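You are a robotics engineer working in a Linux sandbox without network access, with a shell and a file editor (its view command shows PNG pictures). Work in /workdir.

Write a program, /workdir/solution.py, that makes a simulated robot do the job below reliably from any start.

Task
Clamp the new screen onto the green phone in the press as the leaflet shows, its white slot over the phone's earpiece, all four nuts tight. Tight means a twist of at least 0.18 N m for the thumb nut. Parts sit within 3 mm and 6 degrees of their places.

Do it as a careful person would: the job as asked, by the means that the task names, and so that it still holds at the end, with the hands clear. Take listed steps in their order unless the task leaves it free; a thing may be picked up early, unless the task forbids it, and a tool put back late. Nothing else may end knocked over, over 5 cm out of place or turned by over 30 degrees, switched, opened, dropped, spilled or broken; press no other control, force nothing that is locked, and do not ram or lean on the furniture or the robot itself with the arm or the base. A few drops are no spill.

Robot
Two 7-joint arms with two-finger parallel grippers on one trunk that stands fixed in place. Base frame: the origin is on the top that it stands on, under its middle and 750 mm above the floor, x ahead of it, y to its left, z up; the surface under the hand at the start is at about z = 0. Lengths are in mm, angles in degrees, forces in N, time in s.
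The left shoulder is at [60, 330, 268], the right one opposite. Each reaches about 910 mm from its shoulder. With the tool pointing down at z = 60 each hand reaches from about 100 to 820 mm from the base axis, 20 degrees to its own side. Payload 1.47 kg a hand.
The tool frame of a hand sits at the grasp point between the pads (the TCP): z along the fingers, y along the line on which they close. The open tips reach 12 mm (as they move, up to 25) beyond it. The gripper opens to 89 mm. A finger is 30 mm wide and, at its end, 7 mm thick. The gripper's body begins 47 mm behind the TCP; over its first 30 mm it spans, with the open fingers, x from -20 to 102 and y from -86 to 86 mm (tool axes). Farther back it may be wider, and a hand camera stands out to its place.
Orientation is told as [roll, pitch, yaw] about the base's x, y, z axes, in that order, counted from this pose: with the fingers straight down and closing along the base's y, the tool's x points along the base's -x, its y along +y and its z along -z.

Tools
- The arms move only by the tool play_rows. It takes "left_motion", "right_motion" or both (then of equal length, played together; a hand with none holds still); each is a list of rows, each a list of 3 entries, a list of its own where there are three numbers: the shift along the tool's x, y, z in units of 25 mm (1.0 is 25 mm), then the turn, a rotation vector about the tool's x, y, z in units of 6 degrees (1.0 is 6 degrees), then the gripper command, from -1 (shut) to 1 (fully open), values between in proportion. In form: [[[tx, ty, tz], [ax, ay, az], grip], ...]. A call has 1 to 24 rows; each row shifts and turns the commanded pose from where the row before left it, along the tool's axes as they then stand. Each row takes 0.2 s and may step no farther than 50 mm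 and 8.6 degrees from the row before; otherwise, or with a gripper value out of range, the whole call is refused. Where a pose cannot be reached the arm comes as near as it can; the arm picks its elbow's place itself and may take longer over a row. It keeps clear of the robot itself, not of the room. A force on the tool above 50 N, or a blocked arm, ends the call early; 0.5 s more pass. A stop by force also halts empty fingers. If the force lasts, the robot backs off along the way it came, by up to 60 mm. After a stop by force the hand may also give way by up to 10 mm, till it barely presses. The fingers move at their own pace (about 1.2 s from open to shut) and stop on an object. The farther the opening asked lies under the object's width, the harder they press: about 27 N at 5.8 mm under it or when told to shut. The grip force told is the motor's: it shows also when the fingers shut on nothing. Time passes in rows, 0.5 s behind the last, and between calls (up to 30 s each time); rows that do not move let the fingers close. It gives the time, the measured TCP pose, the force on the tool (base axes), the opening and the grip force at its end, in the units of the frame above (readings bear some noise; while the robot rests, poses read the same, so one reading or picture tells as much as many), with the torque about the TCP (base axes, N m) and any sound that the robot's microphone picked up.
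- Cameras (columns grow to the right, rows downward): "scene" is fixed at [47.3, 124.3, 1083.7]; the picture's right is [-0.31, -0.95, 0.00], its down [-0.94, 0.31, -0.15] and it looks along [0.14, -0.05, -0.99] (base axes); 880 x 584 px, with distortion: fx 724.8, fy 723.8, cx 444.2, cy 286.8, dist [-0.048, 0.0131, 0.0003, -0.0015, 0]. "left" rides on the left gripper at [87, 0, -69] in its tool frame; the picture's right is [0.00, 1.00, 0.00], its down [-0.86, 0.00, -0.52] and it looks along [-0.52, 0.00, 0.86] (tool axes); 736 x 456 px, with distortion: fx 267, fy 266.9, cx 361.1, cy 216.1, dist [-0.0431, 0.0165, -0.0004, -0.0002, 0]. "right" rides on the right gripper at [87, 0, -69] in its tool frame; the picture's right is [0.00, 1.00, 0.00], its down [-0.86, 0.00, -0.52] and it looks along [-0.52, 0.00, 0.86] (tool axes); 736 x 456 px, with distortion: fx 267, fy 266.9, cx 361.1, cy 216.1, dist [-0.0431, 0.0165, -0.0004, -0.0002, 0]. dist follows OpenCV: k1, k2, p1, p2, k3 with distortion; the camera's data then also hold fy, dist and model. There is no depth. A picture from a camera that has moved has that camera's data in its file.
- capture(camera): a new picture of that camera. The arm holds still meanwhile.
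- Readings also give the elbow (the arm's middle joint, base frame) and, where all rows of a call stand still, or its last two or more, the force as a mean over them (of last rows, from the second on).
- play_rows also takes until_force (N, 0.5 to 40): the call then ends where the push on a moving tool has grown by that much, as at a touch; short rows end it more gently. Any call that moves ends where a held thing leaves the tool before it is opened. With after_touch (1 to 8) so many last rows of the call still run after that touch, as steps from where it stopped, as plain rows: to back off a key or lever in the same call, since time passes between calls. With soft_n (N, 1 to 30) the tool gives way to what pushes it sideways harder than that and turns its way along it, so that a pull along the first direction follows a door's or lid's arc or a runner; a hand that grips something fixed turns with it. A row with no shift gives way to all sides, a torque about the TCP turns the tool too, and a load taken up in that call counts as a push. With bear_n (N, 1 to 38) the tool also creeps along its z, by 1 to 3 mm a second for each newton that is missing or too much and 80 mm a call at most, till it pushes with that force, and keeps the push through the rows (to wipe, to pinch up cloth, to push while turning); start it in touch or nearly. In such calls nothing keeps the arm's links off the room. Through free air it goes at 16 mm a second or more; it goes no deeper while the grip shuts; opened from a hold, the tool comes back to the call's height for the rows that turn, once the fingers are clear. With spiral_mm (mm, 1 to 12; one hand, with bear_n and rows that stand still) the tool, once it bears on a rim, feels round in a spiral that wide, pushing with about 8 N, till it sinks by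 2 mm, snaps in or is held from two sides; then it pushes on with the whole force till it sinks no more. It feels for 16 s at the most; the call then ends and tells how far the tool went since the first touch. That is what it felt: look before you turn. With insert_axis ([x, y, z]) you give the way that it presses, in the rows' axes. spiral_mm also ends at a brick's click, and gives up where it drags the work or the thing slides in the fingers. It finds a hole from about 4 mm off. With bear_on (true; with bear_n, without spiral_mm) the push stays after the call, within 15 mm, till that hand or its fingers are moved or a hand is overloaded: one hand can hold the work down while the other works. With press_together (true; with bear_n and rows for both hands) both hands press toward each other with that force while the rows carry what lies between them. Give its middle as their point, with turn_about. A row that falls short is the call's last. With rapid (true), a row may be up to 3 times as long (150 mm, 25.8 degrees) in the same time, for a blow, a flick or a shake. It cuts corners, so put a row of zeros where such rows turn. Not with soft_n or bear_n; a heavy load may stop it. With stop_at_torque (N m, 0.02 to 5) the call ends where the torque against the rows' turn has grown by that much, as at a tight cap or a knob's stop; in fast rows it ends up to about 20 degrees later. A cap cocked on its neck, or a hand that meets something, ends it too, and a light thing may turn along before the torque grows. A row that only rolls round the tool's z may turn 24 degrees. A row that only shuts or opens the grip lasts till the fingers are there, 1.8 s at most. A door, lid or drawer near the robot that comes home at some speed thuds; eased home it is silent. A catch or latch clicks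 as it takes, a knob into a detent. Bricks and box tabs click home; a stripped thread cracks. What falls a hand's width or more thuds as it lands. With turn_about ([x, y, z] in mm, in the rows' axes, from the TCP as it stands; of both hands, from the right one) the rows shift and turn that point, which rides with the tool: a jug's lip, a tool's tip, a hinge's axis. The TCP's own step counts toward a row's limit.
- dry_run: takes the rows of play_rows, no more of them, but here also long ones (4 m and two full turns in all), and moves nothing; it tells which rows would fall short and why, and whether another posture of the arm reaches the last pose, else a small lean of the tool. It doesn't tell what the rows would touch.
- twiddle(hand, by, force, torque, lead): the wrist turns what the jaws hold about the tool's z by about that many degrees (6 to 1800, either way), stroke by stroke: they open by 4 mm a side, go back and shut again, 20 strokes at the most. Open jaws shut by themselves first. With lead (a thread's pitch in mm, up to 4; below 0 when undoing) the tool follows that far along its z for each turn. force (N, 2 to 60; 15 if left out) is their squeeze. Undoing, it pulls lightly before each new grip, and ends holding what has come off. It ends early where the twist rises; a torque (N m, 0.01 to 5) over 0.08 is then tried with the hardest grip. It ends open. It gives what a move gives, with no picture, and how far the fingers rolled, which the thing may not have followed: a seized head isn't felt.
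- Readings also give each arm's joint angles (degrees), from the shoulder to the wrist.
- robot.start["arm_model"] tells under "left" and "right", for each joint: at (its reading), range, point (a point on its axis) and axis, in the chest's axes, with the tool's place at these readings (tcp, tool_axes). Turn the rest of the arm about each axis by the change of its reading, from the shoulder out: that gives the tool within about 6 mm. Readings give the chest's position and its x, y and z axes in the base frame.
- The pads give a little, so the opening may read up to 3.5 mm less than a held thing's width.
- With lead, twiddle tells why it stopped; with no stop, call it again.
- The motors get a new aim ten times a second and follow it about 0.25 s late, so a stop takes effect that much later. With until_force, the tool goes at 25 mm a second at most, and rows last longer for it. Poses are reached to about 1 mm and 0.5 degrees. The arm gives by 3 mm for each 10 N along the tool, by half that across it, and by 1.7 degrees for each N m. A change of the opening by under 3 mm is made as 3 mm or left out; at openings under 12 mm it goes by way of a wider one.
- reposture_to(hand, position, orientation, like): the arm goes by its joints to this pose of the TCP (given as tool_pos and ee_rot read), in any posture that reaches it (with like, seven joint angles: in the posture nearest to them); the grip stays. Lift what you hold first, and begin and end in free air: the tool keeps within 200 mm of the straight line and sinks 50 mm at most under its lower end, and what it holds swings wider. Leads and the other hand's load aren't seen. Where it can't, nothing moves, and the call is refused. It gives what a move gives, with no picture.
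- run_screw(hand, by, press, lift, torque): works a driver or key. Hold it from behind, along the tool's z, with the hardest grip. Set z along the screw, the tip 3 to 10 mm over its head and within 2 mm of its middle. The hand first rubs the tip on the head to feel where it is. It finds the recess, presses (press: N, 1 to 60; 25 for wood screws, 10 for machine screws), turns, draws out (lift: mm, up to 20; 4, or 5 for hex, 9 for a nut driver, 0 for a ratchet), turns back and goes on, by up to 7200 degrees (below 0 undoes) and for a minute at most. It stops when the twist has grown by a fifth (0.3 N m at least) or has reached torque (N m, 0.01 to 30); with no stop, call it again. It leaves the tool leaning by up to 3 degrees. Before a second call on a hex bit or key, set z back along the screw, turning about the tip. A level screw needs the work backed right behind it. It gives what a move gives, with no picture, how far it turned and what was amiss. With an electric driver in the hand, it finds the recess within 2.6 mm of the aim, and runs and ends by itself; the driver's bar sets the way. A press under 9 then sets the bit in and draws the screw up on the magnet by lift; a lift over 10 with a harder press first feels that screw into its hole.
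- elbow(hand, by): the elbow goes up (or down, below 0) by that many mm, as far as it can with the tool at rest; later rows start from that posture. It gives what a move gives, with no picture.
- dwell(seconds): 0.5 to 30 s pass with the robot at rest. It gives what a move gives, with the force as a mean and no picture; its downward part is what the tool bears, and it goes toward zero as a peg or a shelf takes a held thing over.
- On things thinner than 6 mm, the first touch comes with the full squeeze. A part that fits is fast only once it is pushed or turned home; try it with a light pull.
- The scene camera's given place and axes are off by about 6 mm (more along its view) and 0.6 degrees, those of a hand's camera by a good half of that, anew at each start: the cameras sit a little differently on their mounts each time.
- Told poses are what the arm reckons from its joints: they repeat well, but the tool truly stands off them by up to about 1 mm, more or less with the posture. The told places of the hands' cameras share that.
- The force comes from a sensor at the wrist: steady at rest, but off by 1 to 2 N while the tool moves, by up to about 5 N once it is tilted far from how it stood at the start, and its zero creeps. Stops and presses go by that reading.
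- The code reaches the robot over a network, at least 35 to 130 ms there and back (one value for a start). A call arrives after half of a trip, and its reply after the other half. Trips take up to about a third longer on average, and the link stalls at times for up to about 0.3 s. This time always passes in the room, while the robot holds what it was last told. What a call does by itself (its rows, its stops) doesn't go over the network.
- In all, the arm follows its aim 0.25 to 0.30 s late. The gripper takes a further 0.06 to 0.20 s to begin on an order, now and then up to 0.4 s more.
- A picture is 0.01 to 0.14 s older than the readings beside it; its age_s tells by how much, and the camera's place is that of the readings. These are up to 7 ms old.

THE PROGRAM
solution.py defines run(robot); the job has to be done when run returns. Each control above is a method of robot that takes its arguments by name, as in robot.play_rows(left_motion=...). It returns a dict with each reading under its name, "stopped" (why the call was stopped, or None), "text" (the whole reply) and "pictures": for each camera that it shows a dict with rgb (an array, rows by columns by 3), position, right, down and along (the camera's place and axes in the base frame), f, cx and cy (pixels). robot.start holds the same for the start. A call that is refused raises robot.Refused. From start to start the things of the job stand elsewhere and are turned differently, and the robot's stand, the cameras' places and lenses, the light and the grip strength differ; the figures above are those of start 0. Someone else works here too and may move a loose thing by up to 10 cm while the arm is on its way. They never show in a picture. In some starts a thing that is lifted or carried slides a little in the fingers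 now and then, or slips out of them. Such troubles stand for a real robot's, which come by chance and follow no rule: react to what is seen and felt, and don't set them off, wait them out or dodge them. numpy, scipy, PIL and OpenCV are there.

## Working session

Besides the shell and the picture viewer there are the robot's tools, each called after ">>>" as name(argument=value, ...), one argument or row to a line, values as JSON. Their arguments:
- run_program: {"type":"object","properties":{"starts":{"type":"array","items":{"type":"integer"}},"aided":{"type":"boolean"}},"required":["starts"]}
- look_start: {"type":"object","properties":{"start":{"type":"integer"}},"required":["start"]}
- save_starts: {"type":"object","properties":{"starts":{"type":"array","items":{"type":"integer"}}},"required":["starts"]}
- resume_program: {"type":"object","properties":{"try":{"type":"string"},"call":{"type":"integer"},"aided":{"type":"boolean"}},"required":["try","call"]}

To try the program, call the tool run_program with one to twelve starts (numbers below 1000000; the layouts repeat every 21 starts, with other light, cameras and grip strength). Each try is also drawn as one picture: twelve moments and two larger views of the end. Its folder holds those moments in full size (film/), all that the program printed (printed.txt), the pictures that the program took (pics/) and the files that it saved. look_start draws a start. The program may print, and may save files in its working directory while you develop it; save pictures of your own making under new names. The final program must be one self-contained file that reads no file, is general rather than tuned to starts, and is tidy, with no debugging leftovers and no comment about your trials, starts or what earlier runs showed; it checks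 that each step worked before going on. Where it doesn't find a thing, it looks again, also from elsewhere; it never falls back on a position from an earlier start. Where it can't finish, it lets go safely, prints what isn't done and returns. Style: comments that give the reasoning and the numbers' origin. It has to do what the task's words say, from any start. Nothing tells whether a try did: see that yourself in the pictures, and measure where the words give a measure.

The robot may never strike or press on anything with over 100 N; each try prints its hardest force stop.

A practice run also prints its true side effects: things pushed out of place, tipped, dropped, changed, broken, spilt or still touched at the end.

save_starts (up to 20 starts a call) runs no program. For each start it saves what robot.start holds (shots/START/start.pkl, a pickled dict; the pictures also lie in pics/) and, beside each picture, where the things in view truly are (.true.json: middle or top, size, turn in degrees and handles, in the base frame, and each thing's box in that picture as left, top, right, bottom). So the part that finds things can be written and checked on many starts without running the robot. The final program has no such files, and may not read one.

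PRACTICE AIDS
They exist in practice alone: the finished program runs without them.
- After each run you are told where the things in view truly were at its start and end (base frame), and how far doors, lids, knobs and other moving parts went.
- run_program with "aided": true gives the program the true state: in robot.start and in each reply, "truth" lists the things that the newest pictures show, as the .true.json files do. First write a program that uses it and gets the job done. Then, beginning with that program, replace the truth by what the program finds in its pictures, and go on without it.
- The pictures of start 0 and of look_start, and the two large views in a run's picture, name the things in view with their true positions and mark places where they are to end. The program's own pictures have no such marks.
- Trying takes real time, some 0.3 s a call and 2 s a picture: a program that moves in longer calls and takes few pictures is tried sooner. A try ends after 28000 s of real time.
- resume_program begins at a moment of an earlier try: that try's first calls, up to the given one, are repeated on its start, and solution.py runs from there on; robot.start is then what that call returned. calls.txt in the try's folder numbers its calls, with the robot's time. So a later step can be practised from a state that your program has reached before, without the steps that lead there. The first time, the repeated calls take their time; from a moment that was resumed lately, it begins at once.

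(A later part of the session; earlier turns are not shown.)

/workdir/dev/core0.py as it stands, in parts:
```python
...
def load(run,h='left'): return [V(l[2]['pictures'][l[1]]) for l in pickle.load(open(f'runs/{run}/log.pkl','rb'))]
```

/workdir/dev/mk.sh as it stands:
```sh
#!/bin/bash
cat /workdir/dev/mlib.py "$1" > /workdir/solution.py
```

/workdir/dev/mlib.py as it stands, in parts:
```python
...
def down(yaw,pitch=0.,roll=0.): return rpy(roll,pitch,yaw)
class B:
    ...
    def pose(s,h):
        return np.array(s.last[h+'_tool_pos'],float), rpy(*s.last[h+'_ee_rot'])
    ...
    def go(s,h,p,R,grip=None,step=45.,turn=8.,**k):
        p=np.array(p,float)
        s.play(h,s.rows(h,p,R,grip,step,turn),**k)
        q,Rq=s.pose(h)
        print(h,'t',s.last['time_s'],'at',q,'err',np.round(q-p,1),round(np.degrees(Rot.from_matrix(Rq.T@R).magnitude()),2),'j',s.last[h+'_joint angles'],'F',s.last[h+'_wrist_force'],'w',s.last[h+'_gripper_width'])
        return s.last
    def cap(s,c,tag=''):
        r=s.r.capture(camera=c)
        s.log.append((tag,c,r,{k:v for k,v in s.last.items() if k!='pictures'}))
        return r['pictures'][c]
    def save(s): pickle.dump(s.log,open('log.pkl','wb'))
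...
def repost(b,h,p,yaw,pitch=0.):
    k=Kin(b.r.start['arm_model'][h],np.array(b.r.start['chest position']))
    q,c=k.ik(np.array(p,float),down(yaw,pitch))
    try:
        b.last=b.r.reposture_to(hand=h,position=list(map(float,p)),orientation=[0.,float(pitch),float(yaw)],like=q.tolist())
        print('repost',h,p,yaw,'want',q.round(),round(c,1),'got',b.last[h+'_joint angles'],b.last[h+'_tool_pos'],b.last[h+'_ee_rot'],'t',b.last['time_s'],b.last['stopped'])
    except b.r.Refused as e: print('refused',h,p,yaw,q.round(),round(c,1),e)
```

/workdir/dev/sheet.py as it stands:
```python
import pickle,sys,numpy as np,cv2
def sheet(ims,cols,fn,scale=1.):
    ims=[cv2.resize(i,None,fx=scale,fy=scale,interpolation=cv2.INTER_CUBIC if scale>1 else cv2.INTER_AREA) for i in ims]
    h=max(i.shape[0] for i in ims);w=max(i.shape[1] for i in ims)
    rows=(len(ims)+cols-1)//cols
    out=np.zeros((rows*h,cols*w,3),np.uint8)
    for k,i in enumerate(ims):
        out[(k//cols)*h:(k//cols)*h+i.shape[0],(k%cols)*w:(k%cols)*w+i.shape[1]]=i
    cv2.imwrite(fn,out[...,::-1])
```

>>> run_program(
  starts=[0],
  aided=true,
)

```text
start 0: the program ran to its end; ended at 88 s after 80 calls; force stops 0; side effects: none; picture: runs/008_start0/film.png
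truly, at the start (base frame, mm): press base middle [397.0, 226.0, 32.0], turned -5.0 degrees; corner stop middle [88.0, 110.0, 10.0], turned 123.0 degrees; corner stop middle [187.0, 290.0, 10.0], turned -121.0 degrees; corner stop middle [317.0, 479.0, 10.0], turned -166.0 degrees; corner stop middle [203.0, 222.0, 10.0], turned -112.0 degrees; silicone pad middle [440.0, 57.0, 3.0], turned -71.0 degrees; screenless phone middle [202.0, 449.0, 4.0], turned -115.0 degrees; new screen middle [354.0, 380.0, 13.0], turned -90.0 degrees; press plate middle [504.0, 427.0, 5.0], turned 178.0 degrees; clamp bar middle [287.0, 52.0, 6.0], turned 159.0 degrees; clamp bar middle [160.0, -99.0, 6.0], turned 131.0 degrees; thick washer middle [242.0, -97.0, 12.0], turned -90.0 degrees; thick washer middle [292.0, -97.0, 12.0], turned -90.0 degrees; thick washer middle [342.0, -97.0, 12.0], turned -90.0 degrees; thick washer middle [392.0, -97.0, 12.0], turned -90.0 degrees; thumb nut middle [451.0, -81.0, 8.0], turned 16.0 degrees
truly, at the end (base frame, mm): press base middle [397.0, 226.0, 32.0], turned -5.0 degrees; corner stop middle [88.0, 110.0, 10.0], turned 123.0 degrees; corner stop middle [187.0, 290.0, 10.0], turned -121.0 degrees; corner stop middle [317.0, 479.0, 10.0], turned -166.0 degrees; corner stop middle [203.0, 222.0, 10.0], turned -112.0 degrees; silicone pad middle [440.0, 57.0, 3.0], turned -71.0 degrees; screenless phone middle [202.0, 449.0, 4.0], turned -115.0 degrees; new screen middle [354.0, 380.0, 13.0], turned -90.0 degrees; press plate middle [504.0, 427.0, 5.0], turned 178.0 degrees; clamp bar middle [287.0, 52.0, 6.0], turned 159.0 degrees; clamp bar middle [160.0, -99.0, 6.0], turned 131.0 degrees; thick washer middle [242.0, -97.0, 12.0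], turned -90.0 degrees; thick washer middle [292.0, -97.0, 12.0], turned -90.0 degrees; thick washer middle [342.0, -97.0, 12.0], turned -90.0 degrees; thick washer middle [392.0, -97.0, 12.0], turned -90.0 degrees; thumb nut middle [451.0, -81.0, 8.0], turned 16.0 degrees
9, -0.6, 49.3, -84.9]
[ 0.  0. 10.] [-1.1 -0.9  1. ] [0.0, 0.2, 89.9] [6.4, -23.4, -1.7, 151.9, -0.6, 51.4, -84.9]
[  0.   0. -10.] [-1.4 -0.8  0.8] [0.1, 0.2, 89.9] [6.4, -22.2, -1.8, 152.9, -0.6, 49.4, -84.9]
[ 0.  0. 10.] [-1.  -1.1  0.7] [0.0, 0.2, 89.9] [6.5, -23.4, -1.8, 152.0, -0.7, 51.4, -84.9]
[  0.   0. -10.] [-1.5 -0.7  0.6] [0.1, 0.2, 89.9] [6.5, -22.2, -1.9, 152.9, -0.7, 49.4, -84.9]
[ 0.  0. 10.] [-0.8 -0.9  0.5] [0.0, 0.2, 89.9] [6.5, -23.3, -1.8, 151.9, -0.7, 51.4, -84.8]
[  0.   0. -10.] [-0.9 -1.1  0. ] [0.1, 0.2, 89.9] [6.6, -22.0, -1.9, 152.8, -0.7, 49.2, -84.8]
[ 0.  0. 10.] [-0.8 -1.1  0.8] [0.0, 0.2, 89.9] [6.6, -23.3, -1.9, 151.9, -0.7, 51.4, -84.8]
[  0.   0. -10.] [-0.6 -0.9  0.1] [0.1, 0.2, 89.9] [6.6, -22.0, -2.0, 152.9, -0.7, 49.2, -84.8]
[ 0.  0. 10.] [-1.  -0.9  0.6] [0.0, 0.2, 89.9] [6.6, -23.3, -2.0, 151.9, -0.8, 51.3, -84.8]
[  0.   0. -10.] [-0.9 -0.9  0.6] [0.1, 0.2, 89.9] [6.7, -22.2, -2.0, 152.9, -0.8, 49.3, -84.8]
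[ 0.  0. 10.] [-0.4 -1.   0.5] [0.0, 0.2, 89.9] [6.7, -23.2, -2.0, 151.9, -0.8, 51.3, -84.7]
[  0.   0. -10.] [-0.8 -0.9  1.1] [0.1, 0.2, 89.9] [6.7, -22.2, -2.1, 152.8, -0.8, 49.4, -84.8]
[ 0.  0. 10.] [-0.6 -1.2  0.7] [0.0, 0.2, 89.9] [6.8, -23.2, -2.1, 151.9, -0.8, 51.3, -84.7]
[  0.   0. -10.] [-0.7 -1.   0.8] [0.1, 0.2, 89.9] [6.8, -22.1, -2.1, 152.8, -0.8, 49.3, -84.8]
[ 0.  0. 10.] [-0.8 -0.9  0.5] [0.0, 0.2, 89.9] [6.8, -23.3, -2.1, 152.0, -0.8, 51.3, -84.7]
[  0.   0. -10.] [-1.  -0.9  0.7] [0.0, 0.2, 89.9] [6.9, -22.1, -2.2, 152.8, -0.8, 49.3, -84.7]
[ 1.3 -1.3  6.4] [-0.6 -1.4  1. ] [0.0, 0.2, 89.9] [7.0, -22.6, -2.0, 152.0, -0.8, 50.6, -84.5]
[ 1.  -5.4  3.6] [-1.1 -0.8  0.5] [0.1, 0.2, 89.9] [7.4, -22.7, -1.6, 151.5, -0.6, 51.2, -83.8]
[13.   9.5 -7. ] [-0.6 -0.6  0.6] [0.1, 0.2, 89.9] [6.7, -19.1, -2.8, 149.7, -0.9, 49.4, -85.4]
[-12.7  -6.2   0.4] [-0.7 -0.9  0. ] [0.0, 0.2, 89.9] [7.2, -21.8, -2.0, 152.1, -0.8, 49.7, -84.3]
[-23.3  -2.2 -12.5] [-1.  -1.  -0.1] [0.0, 0.2, 89.9] [7.5, -25.7, -1.5, 157.4, -0.7, 48.2, -83.5]
[-7.3 -5.4 -3.2] [-0.8 -0.4  0.5] [0.0, 0.2, 89.9] [8.0, -26.7, -0.9, 158.7, -0.3, 48.1, -82.6]
[ 4.1 10.4 -1.3] [-0.9 -0.6  0.5] [0.1, 0.2, 89.9] [7.2, -25.8, -2.2, 158.3, -1.0, 47.6, -84.2]
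[13.7 -6.7  3.5] [-0.7 -1.   0.3] [0.1, 0.2, 89.9] [7.7, -22.9, -1.6, 155.4, -0.6, 47.6, -83.5]
[ 9.   0.9 -7.4] [-0.6 -1.1 -0.4] [0.1, 0.2, 89.9] [7.7, -19.8, -1.9, 154.4, -0.6, 45.5, -83.8]
[-9.2 -4.6  2.2] [-0.7 -0.1  0.2] [0.0, 0.2, 89.9] [8.0, -22.3, -1.4, 155.9, -0.5, 46.3, -83.0]
```

```bash
cd /workdir; head -50 runs/008_start0/printed.txt | cut -c1-150 | tr -s ' '
```

```text
repost right [300, -500, 300] 90 want [-35. -37. 0. 137. 0. 79. 55.] 0.0 got [-35.5, -37.0, 0.3, 137.6, 0.0, 79.2, 54.6] [299.5, -499.4, 300.2] 
repost left [380, 300, 150] 90 want [ 5. -23. -0. 153. 0. 50. -85.] 0.0 got [6.2, -23.0, -1.0, 153.1, -0.2, 50.0, -84.5] [380.2, 300.1, 150.0] [0
[0.2 0. 0. ] [-0.1 0.1 -0.1] [0.1, 0.2, 89.9] [6.3, -23.0, -1.1, 153.1, -0.3, 49.9, -84.6]
[0.2 0. 0. ] [-0.3 0.1 0. ] [0.0, 0.2, 89.9] [6.3, -23.0, -1.1, 153.1, -0.3, 49.9, -84.6]
[0.2 0. 0. ] [-0.6 0.1 0. ] [0.0, 0.2, 89.9] [6.3, -23.0, -1.1, 153.1, -0.3, 49.9, -84.6]
[0.2 0. 0. ] [-0.8 0.1 0. ] [0.0, 0.2, 89.9] [6.3, -23.0, -1.1, 153.1, -0.3, 49.9, -84.6]
[0.2 0. 0. ] [-0.1 -0.2 0. ] [0.1, 0.2, 89.9] [6.3, -22.8, -1.1, 152.9, -0.3, 49.9, -84.6]
[0.2 0. 0. ] [-0.3 -0.1 -0.1] [0.0, 0.2, 89.9] [6.3, -22.8, -1.1, 152.9, -0.3, 49.9, -84.6]
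[0.2 0. 0. ] [-0.6 -0.1 0. ] [0.0, 0.2, 89.9] [6.3, -22.8, -1.1, 152.9, -0.3, 49.9, -84.6]
[0.2 0. 0. ] [-0.8 -0.1 0. ] [0.0, 0.2, 89.9] [6.3, -22.8, -1.1, 152.9, -0.3, 49.9, -84.6]
[0.2 0. 0. ] [-1.1 -0.1 0. ] [0.0, 0.2, 89.9] [6.3, -22.8, -1.1, 152.9, -0.3, 49.9, -84.6]
[0.2 0. 0. ] [-0.6 0.3 -0.1] [0.0, 0.2, 89.9] [6.3, -22.6, -1.1, 152.8, -0.3, 49.8, -84.6]
[0.2 0. 0. ] [-1.1 0. -0.1] [0.0, 0.2, 89.9] [6.3, -22.7, -1.1, 152.9, -0.3, 49.8, -84.6]
[0.2 0. 0. ] [-0.4 -0.4 -0.3] [0.1, 0.2, 89.9] [6.4, -22.4, -1.1, 152.7, -0.3, 49.8, -84.5]
[0.2 0. 0. ] [-0.6 -0.4 -0.3] [0.0, 0.2, 89.9] [6.3, -22.4, -1.1, 152.7, -0.3, 49.8, -84.6]
[0.2 0. 0. ] [-0.9 -0.4 -0.3] [0.0, 0.2, 89.9] [6.3, -22.4, -1.1, 152.7, -0.3, 49.8, -84.5]
[0.2 0. 0. ] [-1.1 -0.4 -0.3] [0.0, 0.2, 89.9] [6.3, -22.4, -1.1, 152.7, -0.3, 49.8, -84.5]
[0.2 0. 0. ] [-1.4 -0.4 -0.3] [0.0, 0.2, 89.9] [6.3, -22.4, -1.1, 152.7, -0.3, 49.8, -84.5]
[0. 0.2 0. ] [-1.1 0.4 -0.1] [0.0, 0.2, 89.9] [6.3, -22.4, -1.2, 152.7, -0.3, 49.8, -84.7]
[0. 0.2 0. ] [-1.1 0.1 -0.1] [0.0, 0.2, 89.9] [6.3, -22.4, -1.2, 152.7, -0.3, 49.8, -84.7]
[0. 0.2 0. ] [-1.1 -0.1 -0.1] [0.0, 0.2, 89.9] [6.3, -22.4, -1.2, 152.7, -0.3, 49.8, -84.7]
[0. 0.2 0. ] [-1.1 -0.4 -0.1] [0.0, 0.2, 89.9] [6.3, -22.4, -1.2, 152.7, -0.3, 49.8, -84.7]
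[0. 0.2 0. ] [-1.1 -0.6 -0.1] [0.0, 0.2, 89.9] [6.3, -22.4, -1.2, 152.7, -0.3, 49.8, -84.7]
[0. 0.2 0. ] [-0.7 0.1 -0.3] [0.0, 0.2, 89.9] [6.2, -22.3, -1.3, 152.6, -0.4, 49.7, -84.8]
[0. 0.2 0. ] [-0.7 -0.2 -0.3] [0.0, 0.2, 89.9] [6.2, -22.3, -1.3, 152.6, -0.4, 49.7, -84.8]
[0. 0.2 0. ] [-0.7 -0.5 -0.3] [0.0, 0.2, 89.9] [6.2, -22.3, -1.3, 152.6, -0.4, 49.7, -84.8]
[0. 0.2 0. ] [-0.7 -0.8 -0.3] [0.0, 0.2, 89.9] [6.2, -22.3, -1.3, 152.6, -0.4, 49.7, -84.8]
[0. 0.2 0. ] [-0.7 -1. -0.3] [0.0, 0.2, 89.9] [6.2, -22.3, -1.3, 152.6, -0.4, 49.7, -84.8]
[0. 0.2 0. ] [-0.5 -0.2 -0.2] [0.0, 0.2, 89.9] [6.1, -22.3, -1.4, 152.6, -0.4, 49.7, -85.0]
[0. 0.2 0. ] [-0.5 -0.5 -0.2] [0.0, 0.2, 89.9] [6.1, -22.3, -1.4, 152.6, -0.4, 49.7, -84.9]
[0. 0.2 0. ] [-0.5 -0.8 -0.2] [0.0, 0.2, 89.9] [6.1, -22.3, -1.4, 152.6, -0.4, 49.7, -84.9]
[0. 0.2 0. ] [-0.5 -1. -0.2] [0.0, 0.2, 89.9] [6.1, -22.3, -1.4, 152.6, -0.4, 49.7, -84.9]
[0. 0.2 0. ] [-0.5 -1.2 -0.2] [0.0, 0.2, 89.9] [6.1, -22.3, -1.4, 152.6, -0.4, 49.7, -84.9]
[0. 0.2 0. ] [-0.9 -0.2 -0.2] [0.0, 0.2, 89.9] [6.1, -22.4, -1.5, 152.7, -0.5, 49.7, -85.1]
[ 0. 0. -0.2] [-0.9 -0.2 0.1] [0.0, 0.2, 89.9] [6.1, -22.4, -1.5, 152.7, -0.5, 49.7, -85.1]
[ 0. 0. -0.2] [-0.9 -0.2 0.2] [0.0, 0.2, 89.9] [6.1, -22.4, -1.5, 152.7, -0.5, 49.7, -85.1]
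[ 0. 0. -0.2] [-0.9 -0.2 0.6] [0.0, 0.2, 89.9] [6.1, -22.4, -1.5, 152.7, -0.5, 49.7, -85.1]
[ 0. 0. -0.2] [-0.9 -0.2 0.8] [0.0, 0.2, 89.9] [6.1, -22.4, -1.5, 152.7, -0.5, 49.7, -85.1]
[ 0. 0. -0.2] [-1.2 -0.3 -0.2] [0.1, 0.2, 89.9] [6.1, -22.3, -1.5, 152.8, -0.5, 49.5, -85.1]
[ 0. 0. -0.2] [-1.2 -0.3 0.1] [0.0, 0.2, 89.9] [6.1, -22.3, -1.5, 152.8, -0.5, 49.5, -85.1]
[ 0. 0. -0.2] [-1.2 -0.3 0.3] [0.0, 0.2, 89.9] [6.1, -22.3, -1.5, 152.8, -0.5, 49.5, -85.1]
[ 0. 0. -0.2] [-1.2 -0.3 0.6] [0.0, 0.2, 89.9] [6.1, -22.3, -1.5, 152.8, -0.5, 49.5, -85.1]
[ 0. 0. -0.2] [-1.2 -0.3 0.8] [0.0, 0.2, 89.9] [6.1, -22.3, -1.5, 152.8, -0.5, 49.5, -85.1]
[ 0. 0. -0.2] [-1.2 -0.3 1.1] [0.0, 0.2, 89.9] [6.1, -22.3, -1.5, 152.8, -0.5, 49.5, -85.1]
[ 0. 0. -0.2] [-1.1 -0.3 0.2] [0.1, 0.2, 89.9] [6.1, -22.2, -1.5, 152.9, -0.5, 49.3, -85.1]
[ 0. 0. -0.2] [-1.1 -0.3 0.5] [0.0, 0.2, 89.9] [6.1, -22.2, -1.5, 152.9, -0.5, 49.3, -85.1]
[ 0. 0. 10.] [-1. -0.4 0.8] [0.0, 0.2, 89.9] [6.1, -23.3, -1.5, 152.0, -0.5, 51.3, -85.0]
[ 0. 0. -10.] [-1.1 -0.4 0.3] [0.1, 0.2, 89.9] [6.1, -22.1, -1.6, 152.9, -0.5, 49.3, -85.1]
[ 0. 0. 10.] [-1. -0.5 1.1] [0.0, 0.2, 89.9] [6.2, -23.4, -1.6, 152.0, -0.6, 51.4, -85.0]
[ 0. 0. -10.] [-1.3 -0.4 0.8] [0.1, 0.2, 89.9] [6.2, -22.2, -1.6, 152.9, -0.6, 49.4, -85.0]
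```

```bash
cd /workdir; cat > dev/e5.py <<'E'
def run(robot):
    b=B(robot)
    for h in ('left','right'):
        p,R=b.pose(h)
        if p[2]<300: b.go(h,[p[0],p[1],300],R)
    def park(h):
        s=1 if h=='left' else -1
        repost(b,h,[200,s*640,300],s*66+180)
    def view(h,x,y,yaw,z=420):
        R=down(yaw,31)
        p=np.array([x,y,z])-R@np.array([87,0,-69.])
        repost(b,h,p.round(1).tolist(),yaw,31)
        b.cap(h,'survey')
    park('left')
    view('right',330,-20,-90)
    view('right',380,-330,-90)
    view('right',300,-170,180)
    park('right')
    b.cap('scene','scene')
    view('left',330,20,90)
    view('left',380,330,90)
    view('left',300,560,180)
    view('left',330,200,180)
    b.save()
E
dev/mk.sh dev/e5.py
```

```text
(no output)
```

>>> run_program(
  starts=[1,12],
  aided=true,
)

```text
start 1: the program ran to its end; ended at 30 s after 19 calls; force stops 0; side effects: none; picture: runs/009_start1/film.png
truly, at the start (base frame, mm): press base middle [345.0, 363.0, 32.0], turned 140.0 degrees; corner stop middle [435.0, 65.0, 10.0], turned -86.0 degrees; corner stop middle [303.0, 169.0, 10.0], turned -65.0 degrees; corner stop middle [181.0, 451.0, 10.0], turned 180.0 degrees; corner stop middle [174.0, 385.0, 10.0], turned -38.0 degrees; silicone pad middle [462.0, 165.0, 3.0], turned -88.0 degrees; new screen middle [354.0, 580.0, 13.0], turned -90.0 degrees; press plate middle [440.0, 581.0, 5.0], turned -111.0 degrees; clamp bar middle [337.0, 225.0, 6.0], turned -90.0 degrees; clamp bar middle [68.0, 203.0, 6.0], turned -108.0 degrees; thick washer middle [242.0, 103.0, 12.0], turned -90.0 degrees; thick washer middle [306.0, 103.0, 12.0], turned -92.0 degrees; thick washer middle [342.0, 103.0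, 12.0], turned -90.0 degrees; thick washer middle [392.0, 103.0, 12.0], turned -90.0 degrees; thumb nut middle [82.0, 62.0, 8.0], turned 100.0 degrees; thumb nut middle [377.0, -67.0, 8.0], turned 98.0 degrees
truly, at the end (base frame, mm): press base middle [345.0, 363.0, 32.0], turned 140.0 degrees; corner stop middle [435.0, 65.0, 10.0], turned -86.0 degrees; corner stop middle [303.0, 169.0, 10.0], turned -65.0 degrees; corner stop middle [181.0, 451.0, 10.0], turned 180.0 degrees; corner stop middle [174.0, 385.0, 10.0], turned -38.0 degrees; silicone pad middle [462.0, 165.0, 3.0], turned -88.0 degrees; screenless phone middle [159.0, 569.0, 4.0], turned -176.0 degrees; new screen middle [354.0, 580.0, 13.0], turned -90.0 degrees; press plate middle [440.0, 581.0, 5.0], turned -111.0 degrees; clamp bar middle [337.0, 225.0, 6.0], turned -90.0 degrees; clamp bar middle [68.0, 203.0, 6.0], turned -108.0 degrees; thick washer middle [242.0, 103.0, 12.0], turned -90.0 degrees; thick washer middle [306.0, 103.0, 12.0], turned -92.0 degrees; thick washer middle [342.0, 103.0, 12.0], turned -90.0 degrees; thick washer middle [392.0, 103.0, 12.0], turned -90.0 degrees; thumb nut middle [82.0, 62.0, 8.0], turned 100.0 degrees
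left t 0.8 at [405.5 496.3 299.8] err [-0.4 -0.7 -0.2] 0.14 j [-30.1, -18.7, 3.8, 124.0, 1.2, 74.5, 153.2] F [-0.2, -0.2, -0.1] w 88.9
right t 1.9 at [462.2  11.4 300.1] err [ 0.  -0.8  0.1] 0.1 j [29.1, 9.7, 12.5, 93.4, -2.2, 77.0, -138.2] F [0.0, 0.0, 0.1] w 88.9
repost left [200, 640, 300] 246 want [-66. -27.   0. 131.  -0.  76.   0.] 0.0 got [-67.0, -27.1, 0.9, 130.8, 0.6, 76.3, -0.4] [199.7, 640.1, 299.6] [0.2, -0.1, -114.1] t 5.7 None
repost right [330.0, -59.0, 316.0] -90 want [ 32. -33.  -0. 140.  31.  59. -71.] 0.0 got [32.3, -33.5, -0.5, 140.6, 30.6, 59.1, -70.9] [329.7, -59.1, 315.9] [-0.1, 31.2, -90.1] t 8.1 None
repost right [380.0, -369.0, 316.0] -90 want [ -28.  -23.   -0.  127.   27.   91. -121.] 0.0 got [-26.6, -22.7, -0.8, 127.3, 27.0, 90.5, -120.7] [379.7, -369.4, 315.5] [0.2, 31.1, -90.0] t 10.3 None
repost right [261.0, -170.0, 316.0] 180 want [ 62. -64.   0. 156. -28.  75.  66.] 0.0 got [59.0, -64.4, 1.6, 155.8, -25.9, 73.8, 64.1] [261.4, -170.0, 315.8] [-0.1, 30.8, 179.9] t 15.0 None
repost right [200, -640, 300] 114 want [-66. -27.   0. 131.   0.  76.   0.] 0.0 got [-67.3, -27.1, 1.2, 130.9, 0.6, 76.3, -0.5] [200.0, -640.2, 299.6] [-0.1, 0.0, 114.1] t 18.4 None
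repost left [330.0, 59.0, 316.0] 90 want [ 32. -33.  -0. 140.  31.  59. -71.] 0.0 got [31.9, -33.4, 0.0, 140.5, 30.5, 59.0, -71.1] [329.7, 58.6, 315.7] [-0.3, 30.9, 89.6] t 21.5 None
repost left [380.0, 369.0, 316.0] 90 want [ -28.  -23.   -0.  127.   27.   91. -121.] 0.0 got [-26.5, -22.5, -0.8, 127.1, 26.8, 90.7, -120.6] [379.7, 369.3, 315.7] [0.1, 30.9, 90.0] t 23.9 None
repost left [261.0, 560.0, 316.0] 180 want [-69. -48.  -0. 148.  31.  71. -77.] 0.0 got [-68.8, -48.4, -0.2, 148.4, 30.4, 70.6, -76.7] [260.8, 559.9, 315.7] [0.1, 31.0, -179.8] t 26.0 None
repost left [291.0, 200.0, 316.0] 180 want [ 48. -67.   0. 158. -24.  69.  52.] 0.0 got [47.0, -66.7, 0.3, 157.7, -23.6, 68.7, 51.9] [291.0, 199.7, 315.6] [-0.1, 30.9, 179.9] t 29.6 None

start 12: the program ran to its end; ended at 32 s after 18 calls; force stops 0; side effects: none; picture: runs/009_start12/film.png
truly, at the start (base frame, mm): press base middle [148.0, -111.0, 32.0], turned 175.0 degrees; corner stop middle [142.0, 21.0, 10.0], turned -75.0 degrees; corner stop middle [242.0, -351.0, 10.0], turned -24.0 degrees; corner stop middle [184.0, -262.0, 10.0], turned -96.0 degrees; corner stop middle [202.0, 6.0, 10.0], turned -114.0 degrees; silicone pad middle [464.0, -210.0, 3.0], turned -93.0 degrees; screenless phone middle [198.0, 213.0, 4.0], turned -85.0 degrees; new screen middle [354.0, 180.0, 13.0], turned -90.0 degrees; press plate middle [452.0, 125.0, 5.0], turned -76.0 degrees; clamp bar middle [351.0, -162.0, 6.0], turned -91.0 degrees; clamp bar middle [424.0, -96.0, 6.0], turned -106.0 degrees; thick washer middle [242.0, -297.0, 12.0], turned -90.0 degrees; thick washer middle [292.0, -297.0, 12.0], turned -90.0 degrees; thick washer middle [342.0, -297.0, 12.0], turned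 -90.0 degrees; thick washer middle [392.0, -297.0, 12.0], turned -90.0 degrees; thumb nut middle [389.0, -410.0, 8.0], turned 159.0 degrees
truly, at the end (base frame, mm): press base middle [148.0, -111.0, 32.0], turned 175.0 degrees; corner stop middle [142.0, 21.0, 10.0], turned -75.0 degrees; corner stop middle [242.0, -351.0, 10.0], turned -24.0 degrees; corner stop middle [184.0, -262.0, 10.0], turned -96.0 degrees; corner stop middle [202.0, 6.0, 10.0], turned -114.0 degrees; silicone pad middle [464.0, -210.0, 3.0], turned -93.0 degrees; screenless phone middle [198.0, 213.0, 4.0], turned -85.0 degrees; new screen middle [354.0, 180.0, 13.0], turned -90.0 degrees; press plate middle [452.0, 125.0, 5.0], turned -76.0 degrees; clamp bar middle [351.0, -162.0, 6.0], turned -91.0 degrees; clamp bar middle [424.0, -96.0, 6.0], turned -106.0 degrees; thick washer middle [242.0, -297.0, 12.0], turned -90.0 degrees; thick washer middle [292.0, -297.0, 12.0], turned -90.0 degrees; thick washer middle [342.0, -297.0, 12.0], turned -90.0 degrees; thick washer middle [392.0, -297.0, 12.0], turned -90.0 degrees; thumb nut middle [389.0, -410.0, 8.0], turned 159.0 degrees
left t 0.9 at [462.7   5.3 300.4] err [-0.4  0.3  0.4] 0.14 j [24.9, 7.6, 15.1, 96.1, -2.1, 76.4, -139.5] F [-0.3, 0.2, -0.2] w 88.8
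repost left [200, 640, 300] 246 want [-66. -27.  -0. 131.   0.  76.   0.] 0.0 got [-66.9, -27.2, 0.9, 130.9, 0.5, 76.2, 0.0] [199.8, 640.2, 300.3] [0.1, 0.1, -113.8] t 4.6 None
repost right [330.0, -59.0, 316.0] -90 want [ 32. -33.  -0. 140.  31.  59. -71.] 0.0 got [31.0, -33.2, 0.5, 140.3, 30.9, 59.6, -71.6] [330.3, -59.3, 316.1] [0.0, 30.9, -89.7] t 10.1 None
repost right [380.0, -369.0, 316.0] -90 want [ -28.  -22.   -0.  127.   27.   91. -121.] 0.0 got [-27.9, -22.5, 0.2, 127.2, 27.4, 90.7, -121.1] [380.2, -369.6, 315.4] [0.2, 31.1, -90.0] t 12.5 None
repost right [261.0, -170.0, 316.0] 180 want [ 62. -65.   0. 156. -28.  75.  66.] 0.0 got [59.1, -64.4, 1.9, 155.9, -25.9, 73.9, 64.0] [260.7, -169.6, 315.9] [0.3, 31.0, -179.7] t 17.4 None
repost right [200, -640, 300] 114 want [-66. -27.  -0. 131.  -0.  76.   0.] 0.0 got [-67.1, -27.1, 1.1, 130.9, 0.6, 76.3, -0.4] [200.0, -640.2, 300.0] [-0.1, 0.0, 114.1] t 20.8 None
repost left [330.0, 59.0, 316.0] 90 want [ 32. -33.  -0. 140.  31.  59. -71.] 0.0 got [32.0, -33.5, -0.2, 140.6, 30.7, 59.1, -71.1] [329.8, 59.1, 316.2] [0.0, 31.1, 89.9] t 24.0 None
repost left [380.0, 369.0, 316.0] 90 want [ -27.  -23.   -0.  127.   27.   91. -121.] 0.0 got [-26.7, -22.6, -0.7, 127.1, 26.9, 90.7, -120.6] [379.6, 369.6, 316.1] [0.0, 30.9, 90.0] t 26.3 None
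repost left [261.0, 560.0, 316.0] 180 want [-69. -48.  -0. 148.  31.  71. -77.] 0.0 got [-69.0, -48.4, -0.1, 148.4, 30.4, 70.6, -76.8] [260.2, 560.4, 316.0] [0.0, 30.9, -179.7] t 28.4 None
repost left [291.0, 200.0, 316.0] 180 want [ 48. -67.   0. 158. -24.  69.  52.] 0.0 got [46.6, -66.8, 0.7, 157.8, -23.3, 68.7, 51.5] [290.6, 200.1, 315.6] [-0.3, 30.9, 179.8] t 32.0 None
```

```bash
cd /workdir; ls runs; python3 - <<'E'
import sys,glob; sys.path.insert(0,'dev')
from sheet import *
for k,r in enumerate(sorted(glob.glob('runs/*'))[-2:]):
    L=pickle.load(open(r+'/log.pkl','rb'))
    sheet([l[2]['pictures'][l[1]]['rgb'] for l in L if l[0]=='survey'],3,f'/tmp/s{k}.png',0.85)
E
```

```text
003_start17
004_start0
005_start0
006_start0
007_start0
008_start0
009_start1
009_start12
```

View /tmp/s0.png

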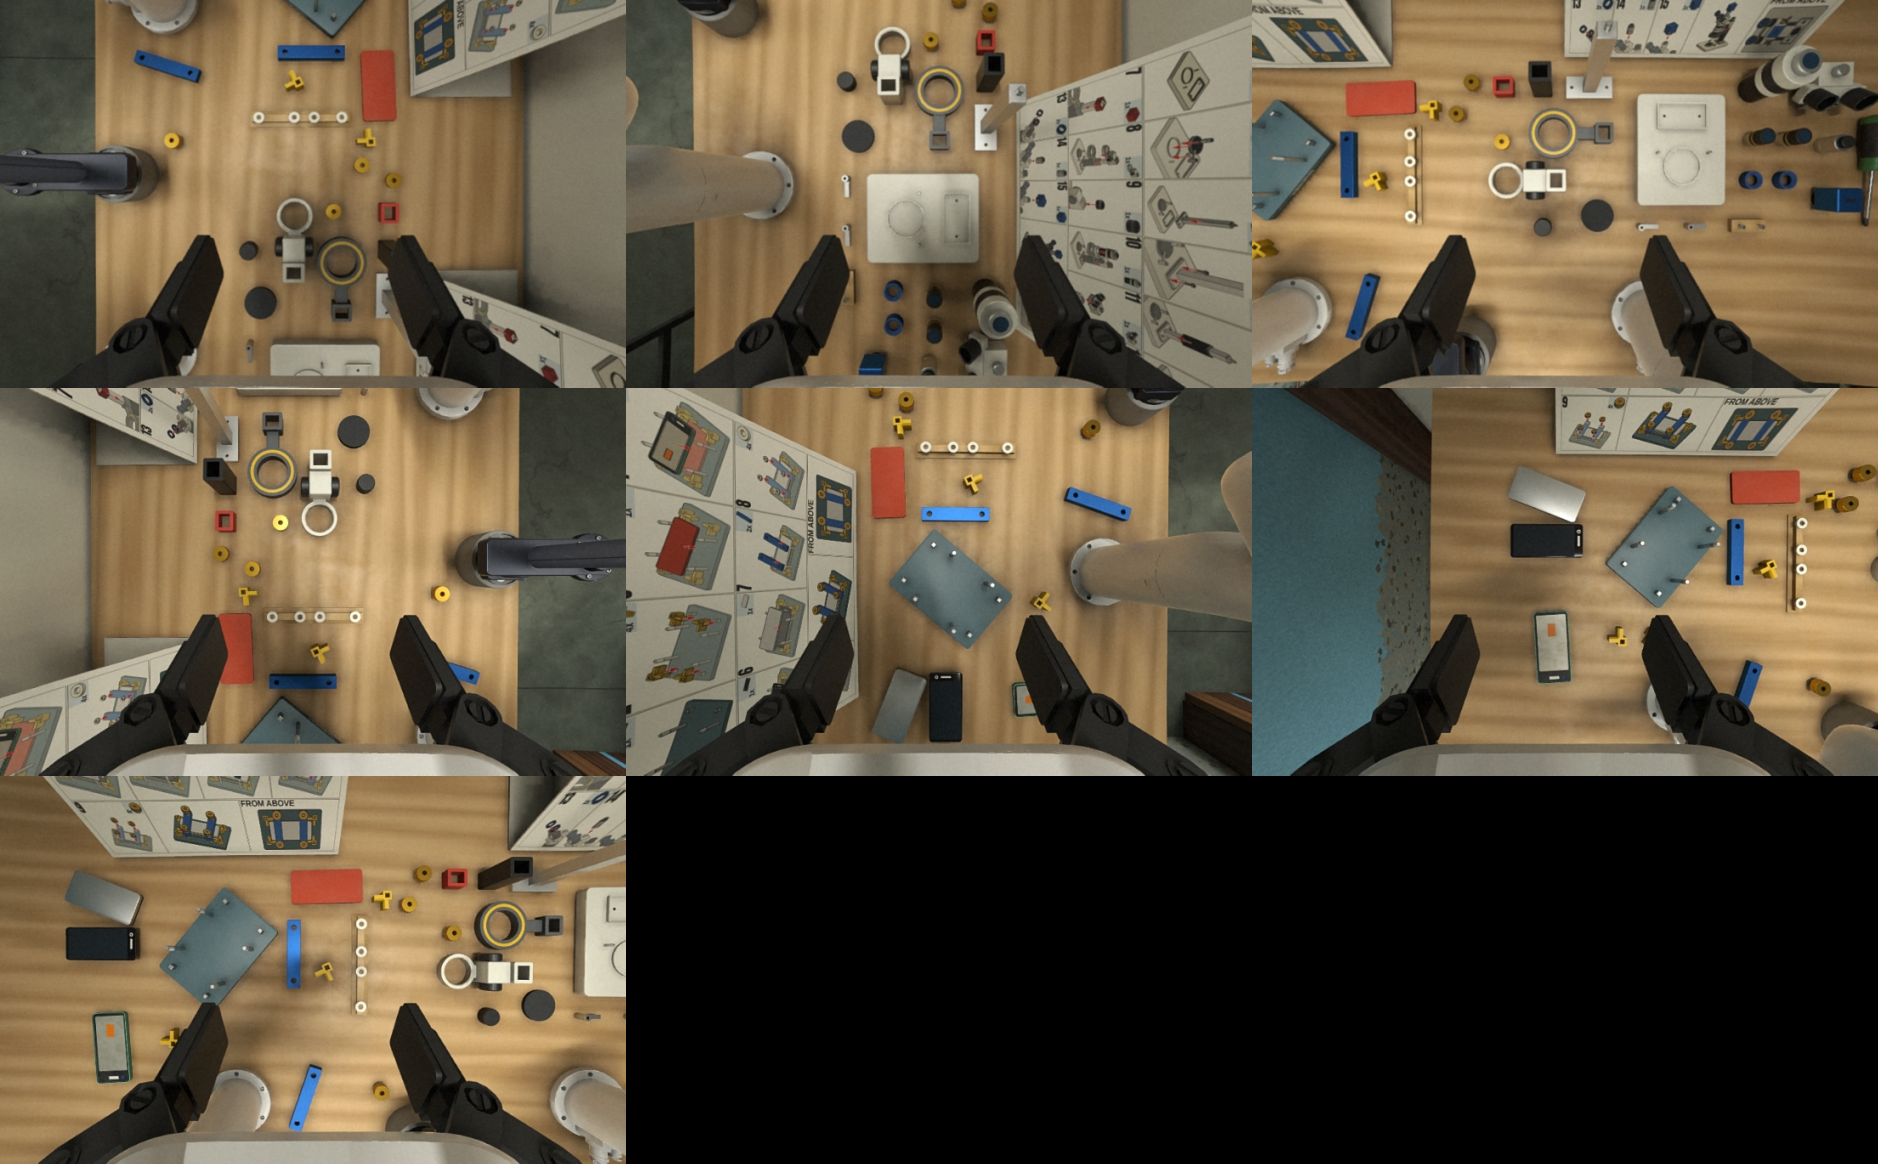

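```bash
cd /workdir
sed -i "s/^        print('repost'/        if 0: print('repost'/; s/^        print(h,'t'/        if 0: print(h,'t'/" dev/mlib.py
sed -i "s/    park('right')/    view('right',370,-170,0)\n    park('right')/; s/    view('left',330,200,180)/    view('left',330,200,180)\n    view('left',370,500,0)/" dev/e5.py; dev/mk.sh dev/e5.py
```

```text
(no output)
```

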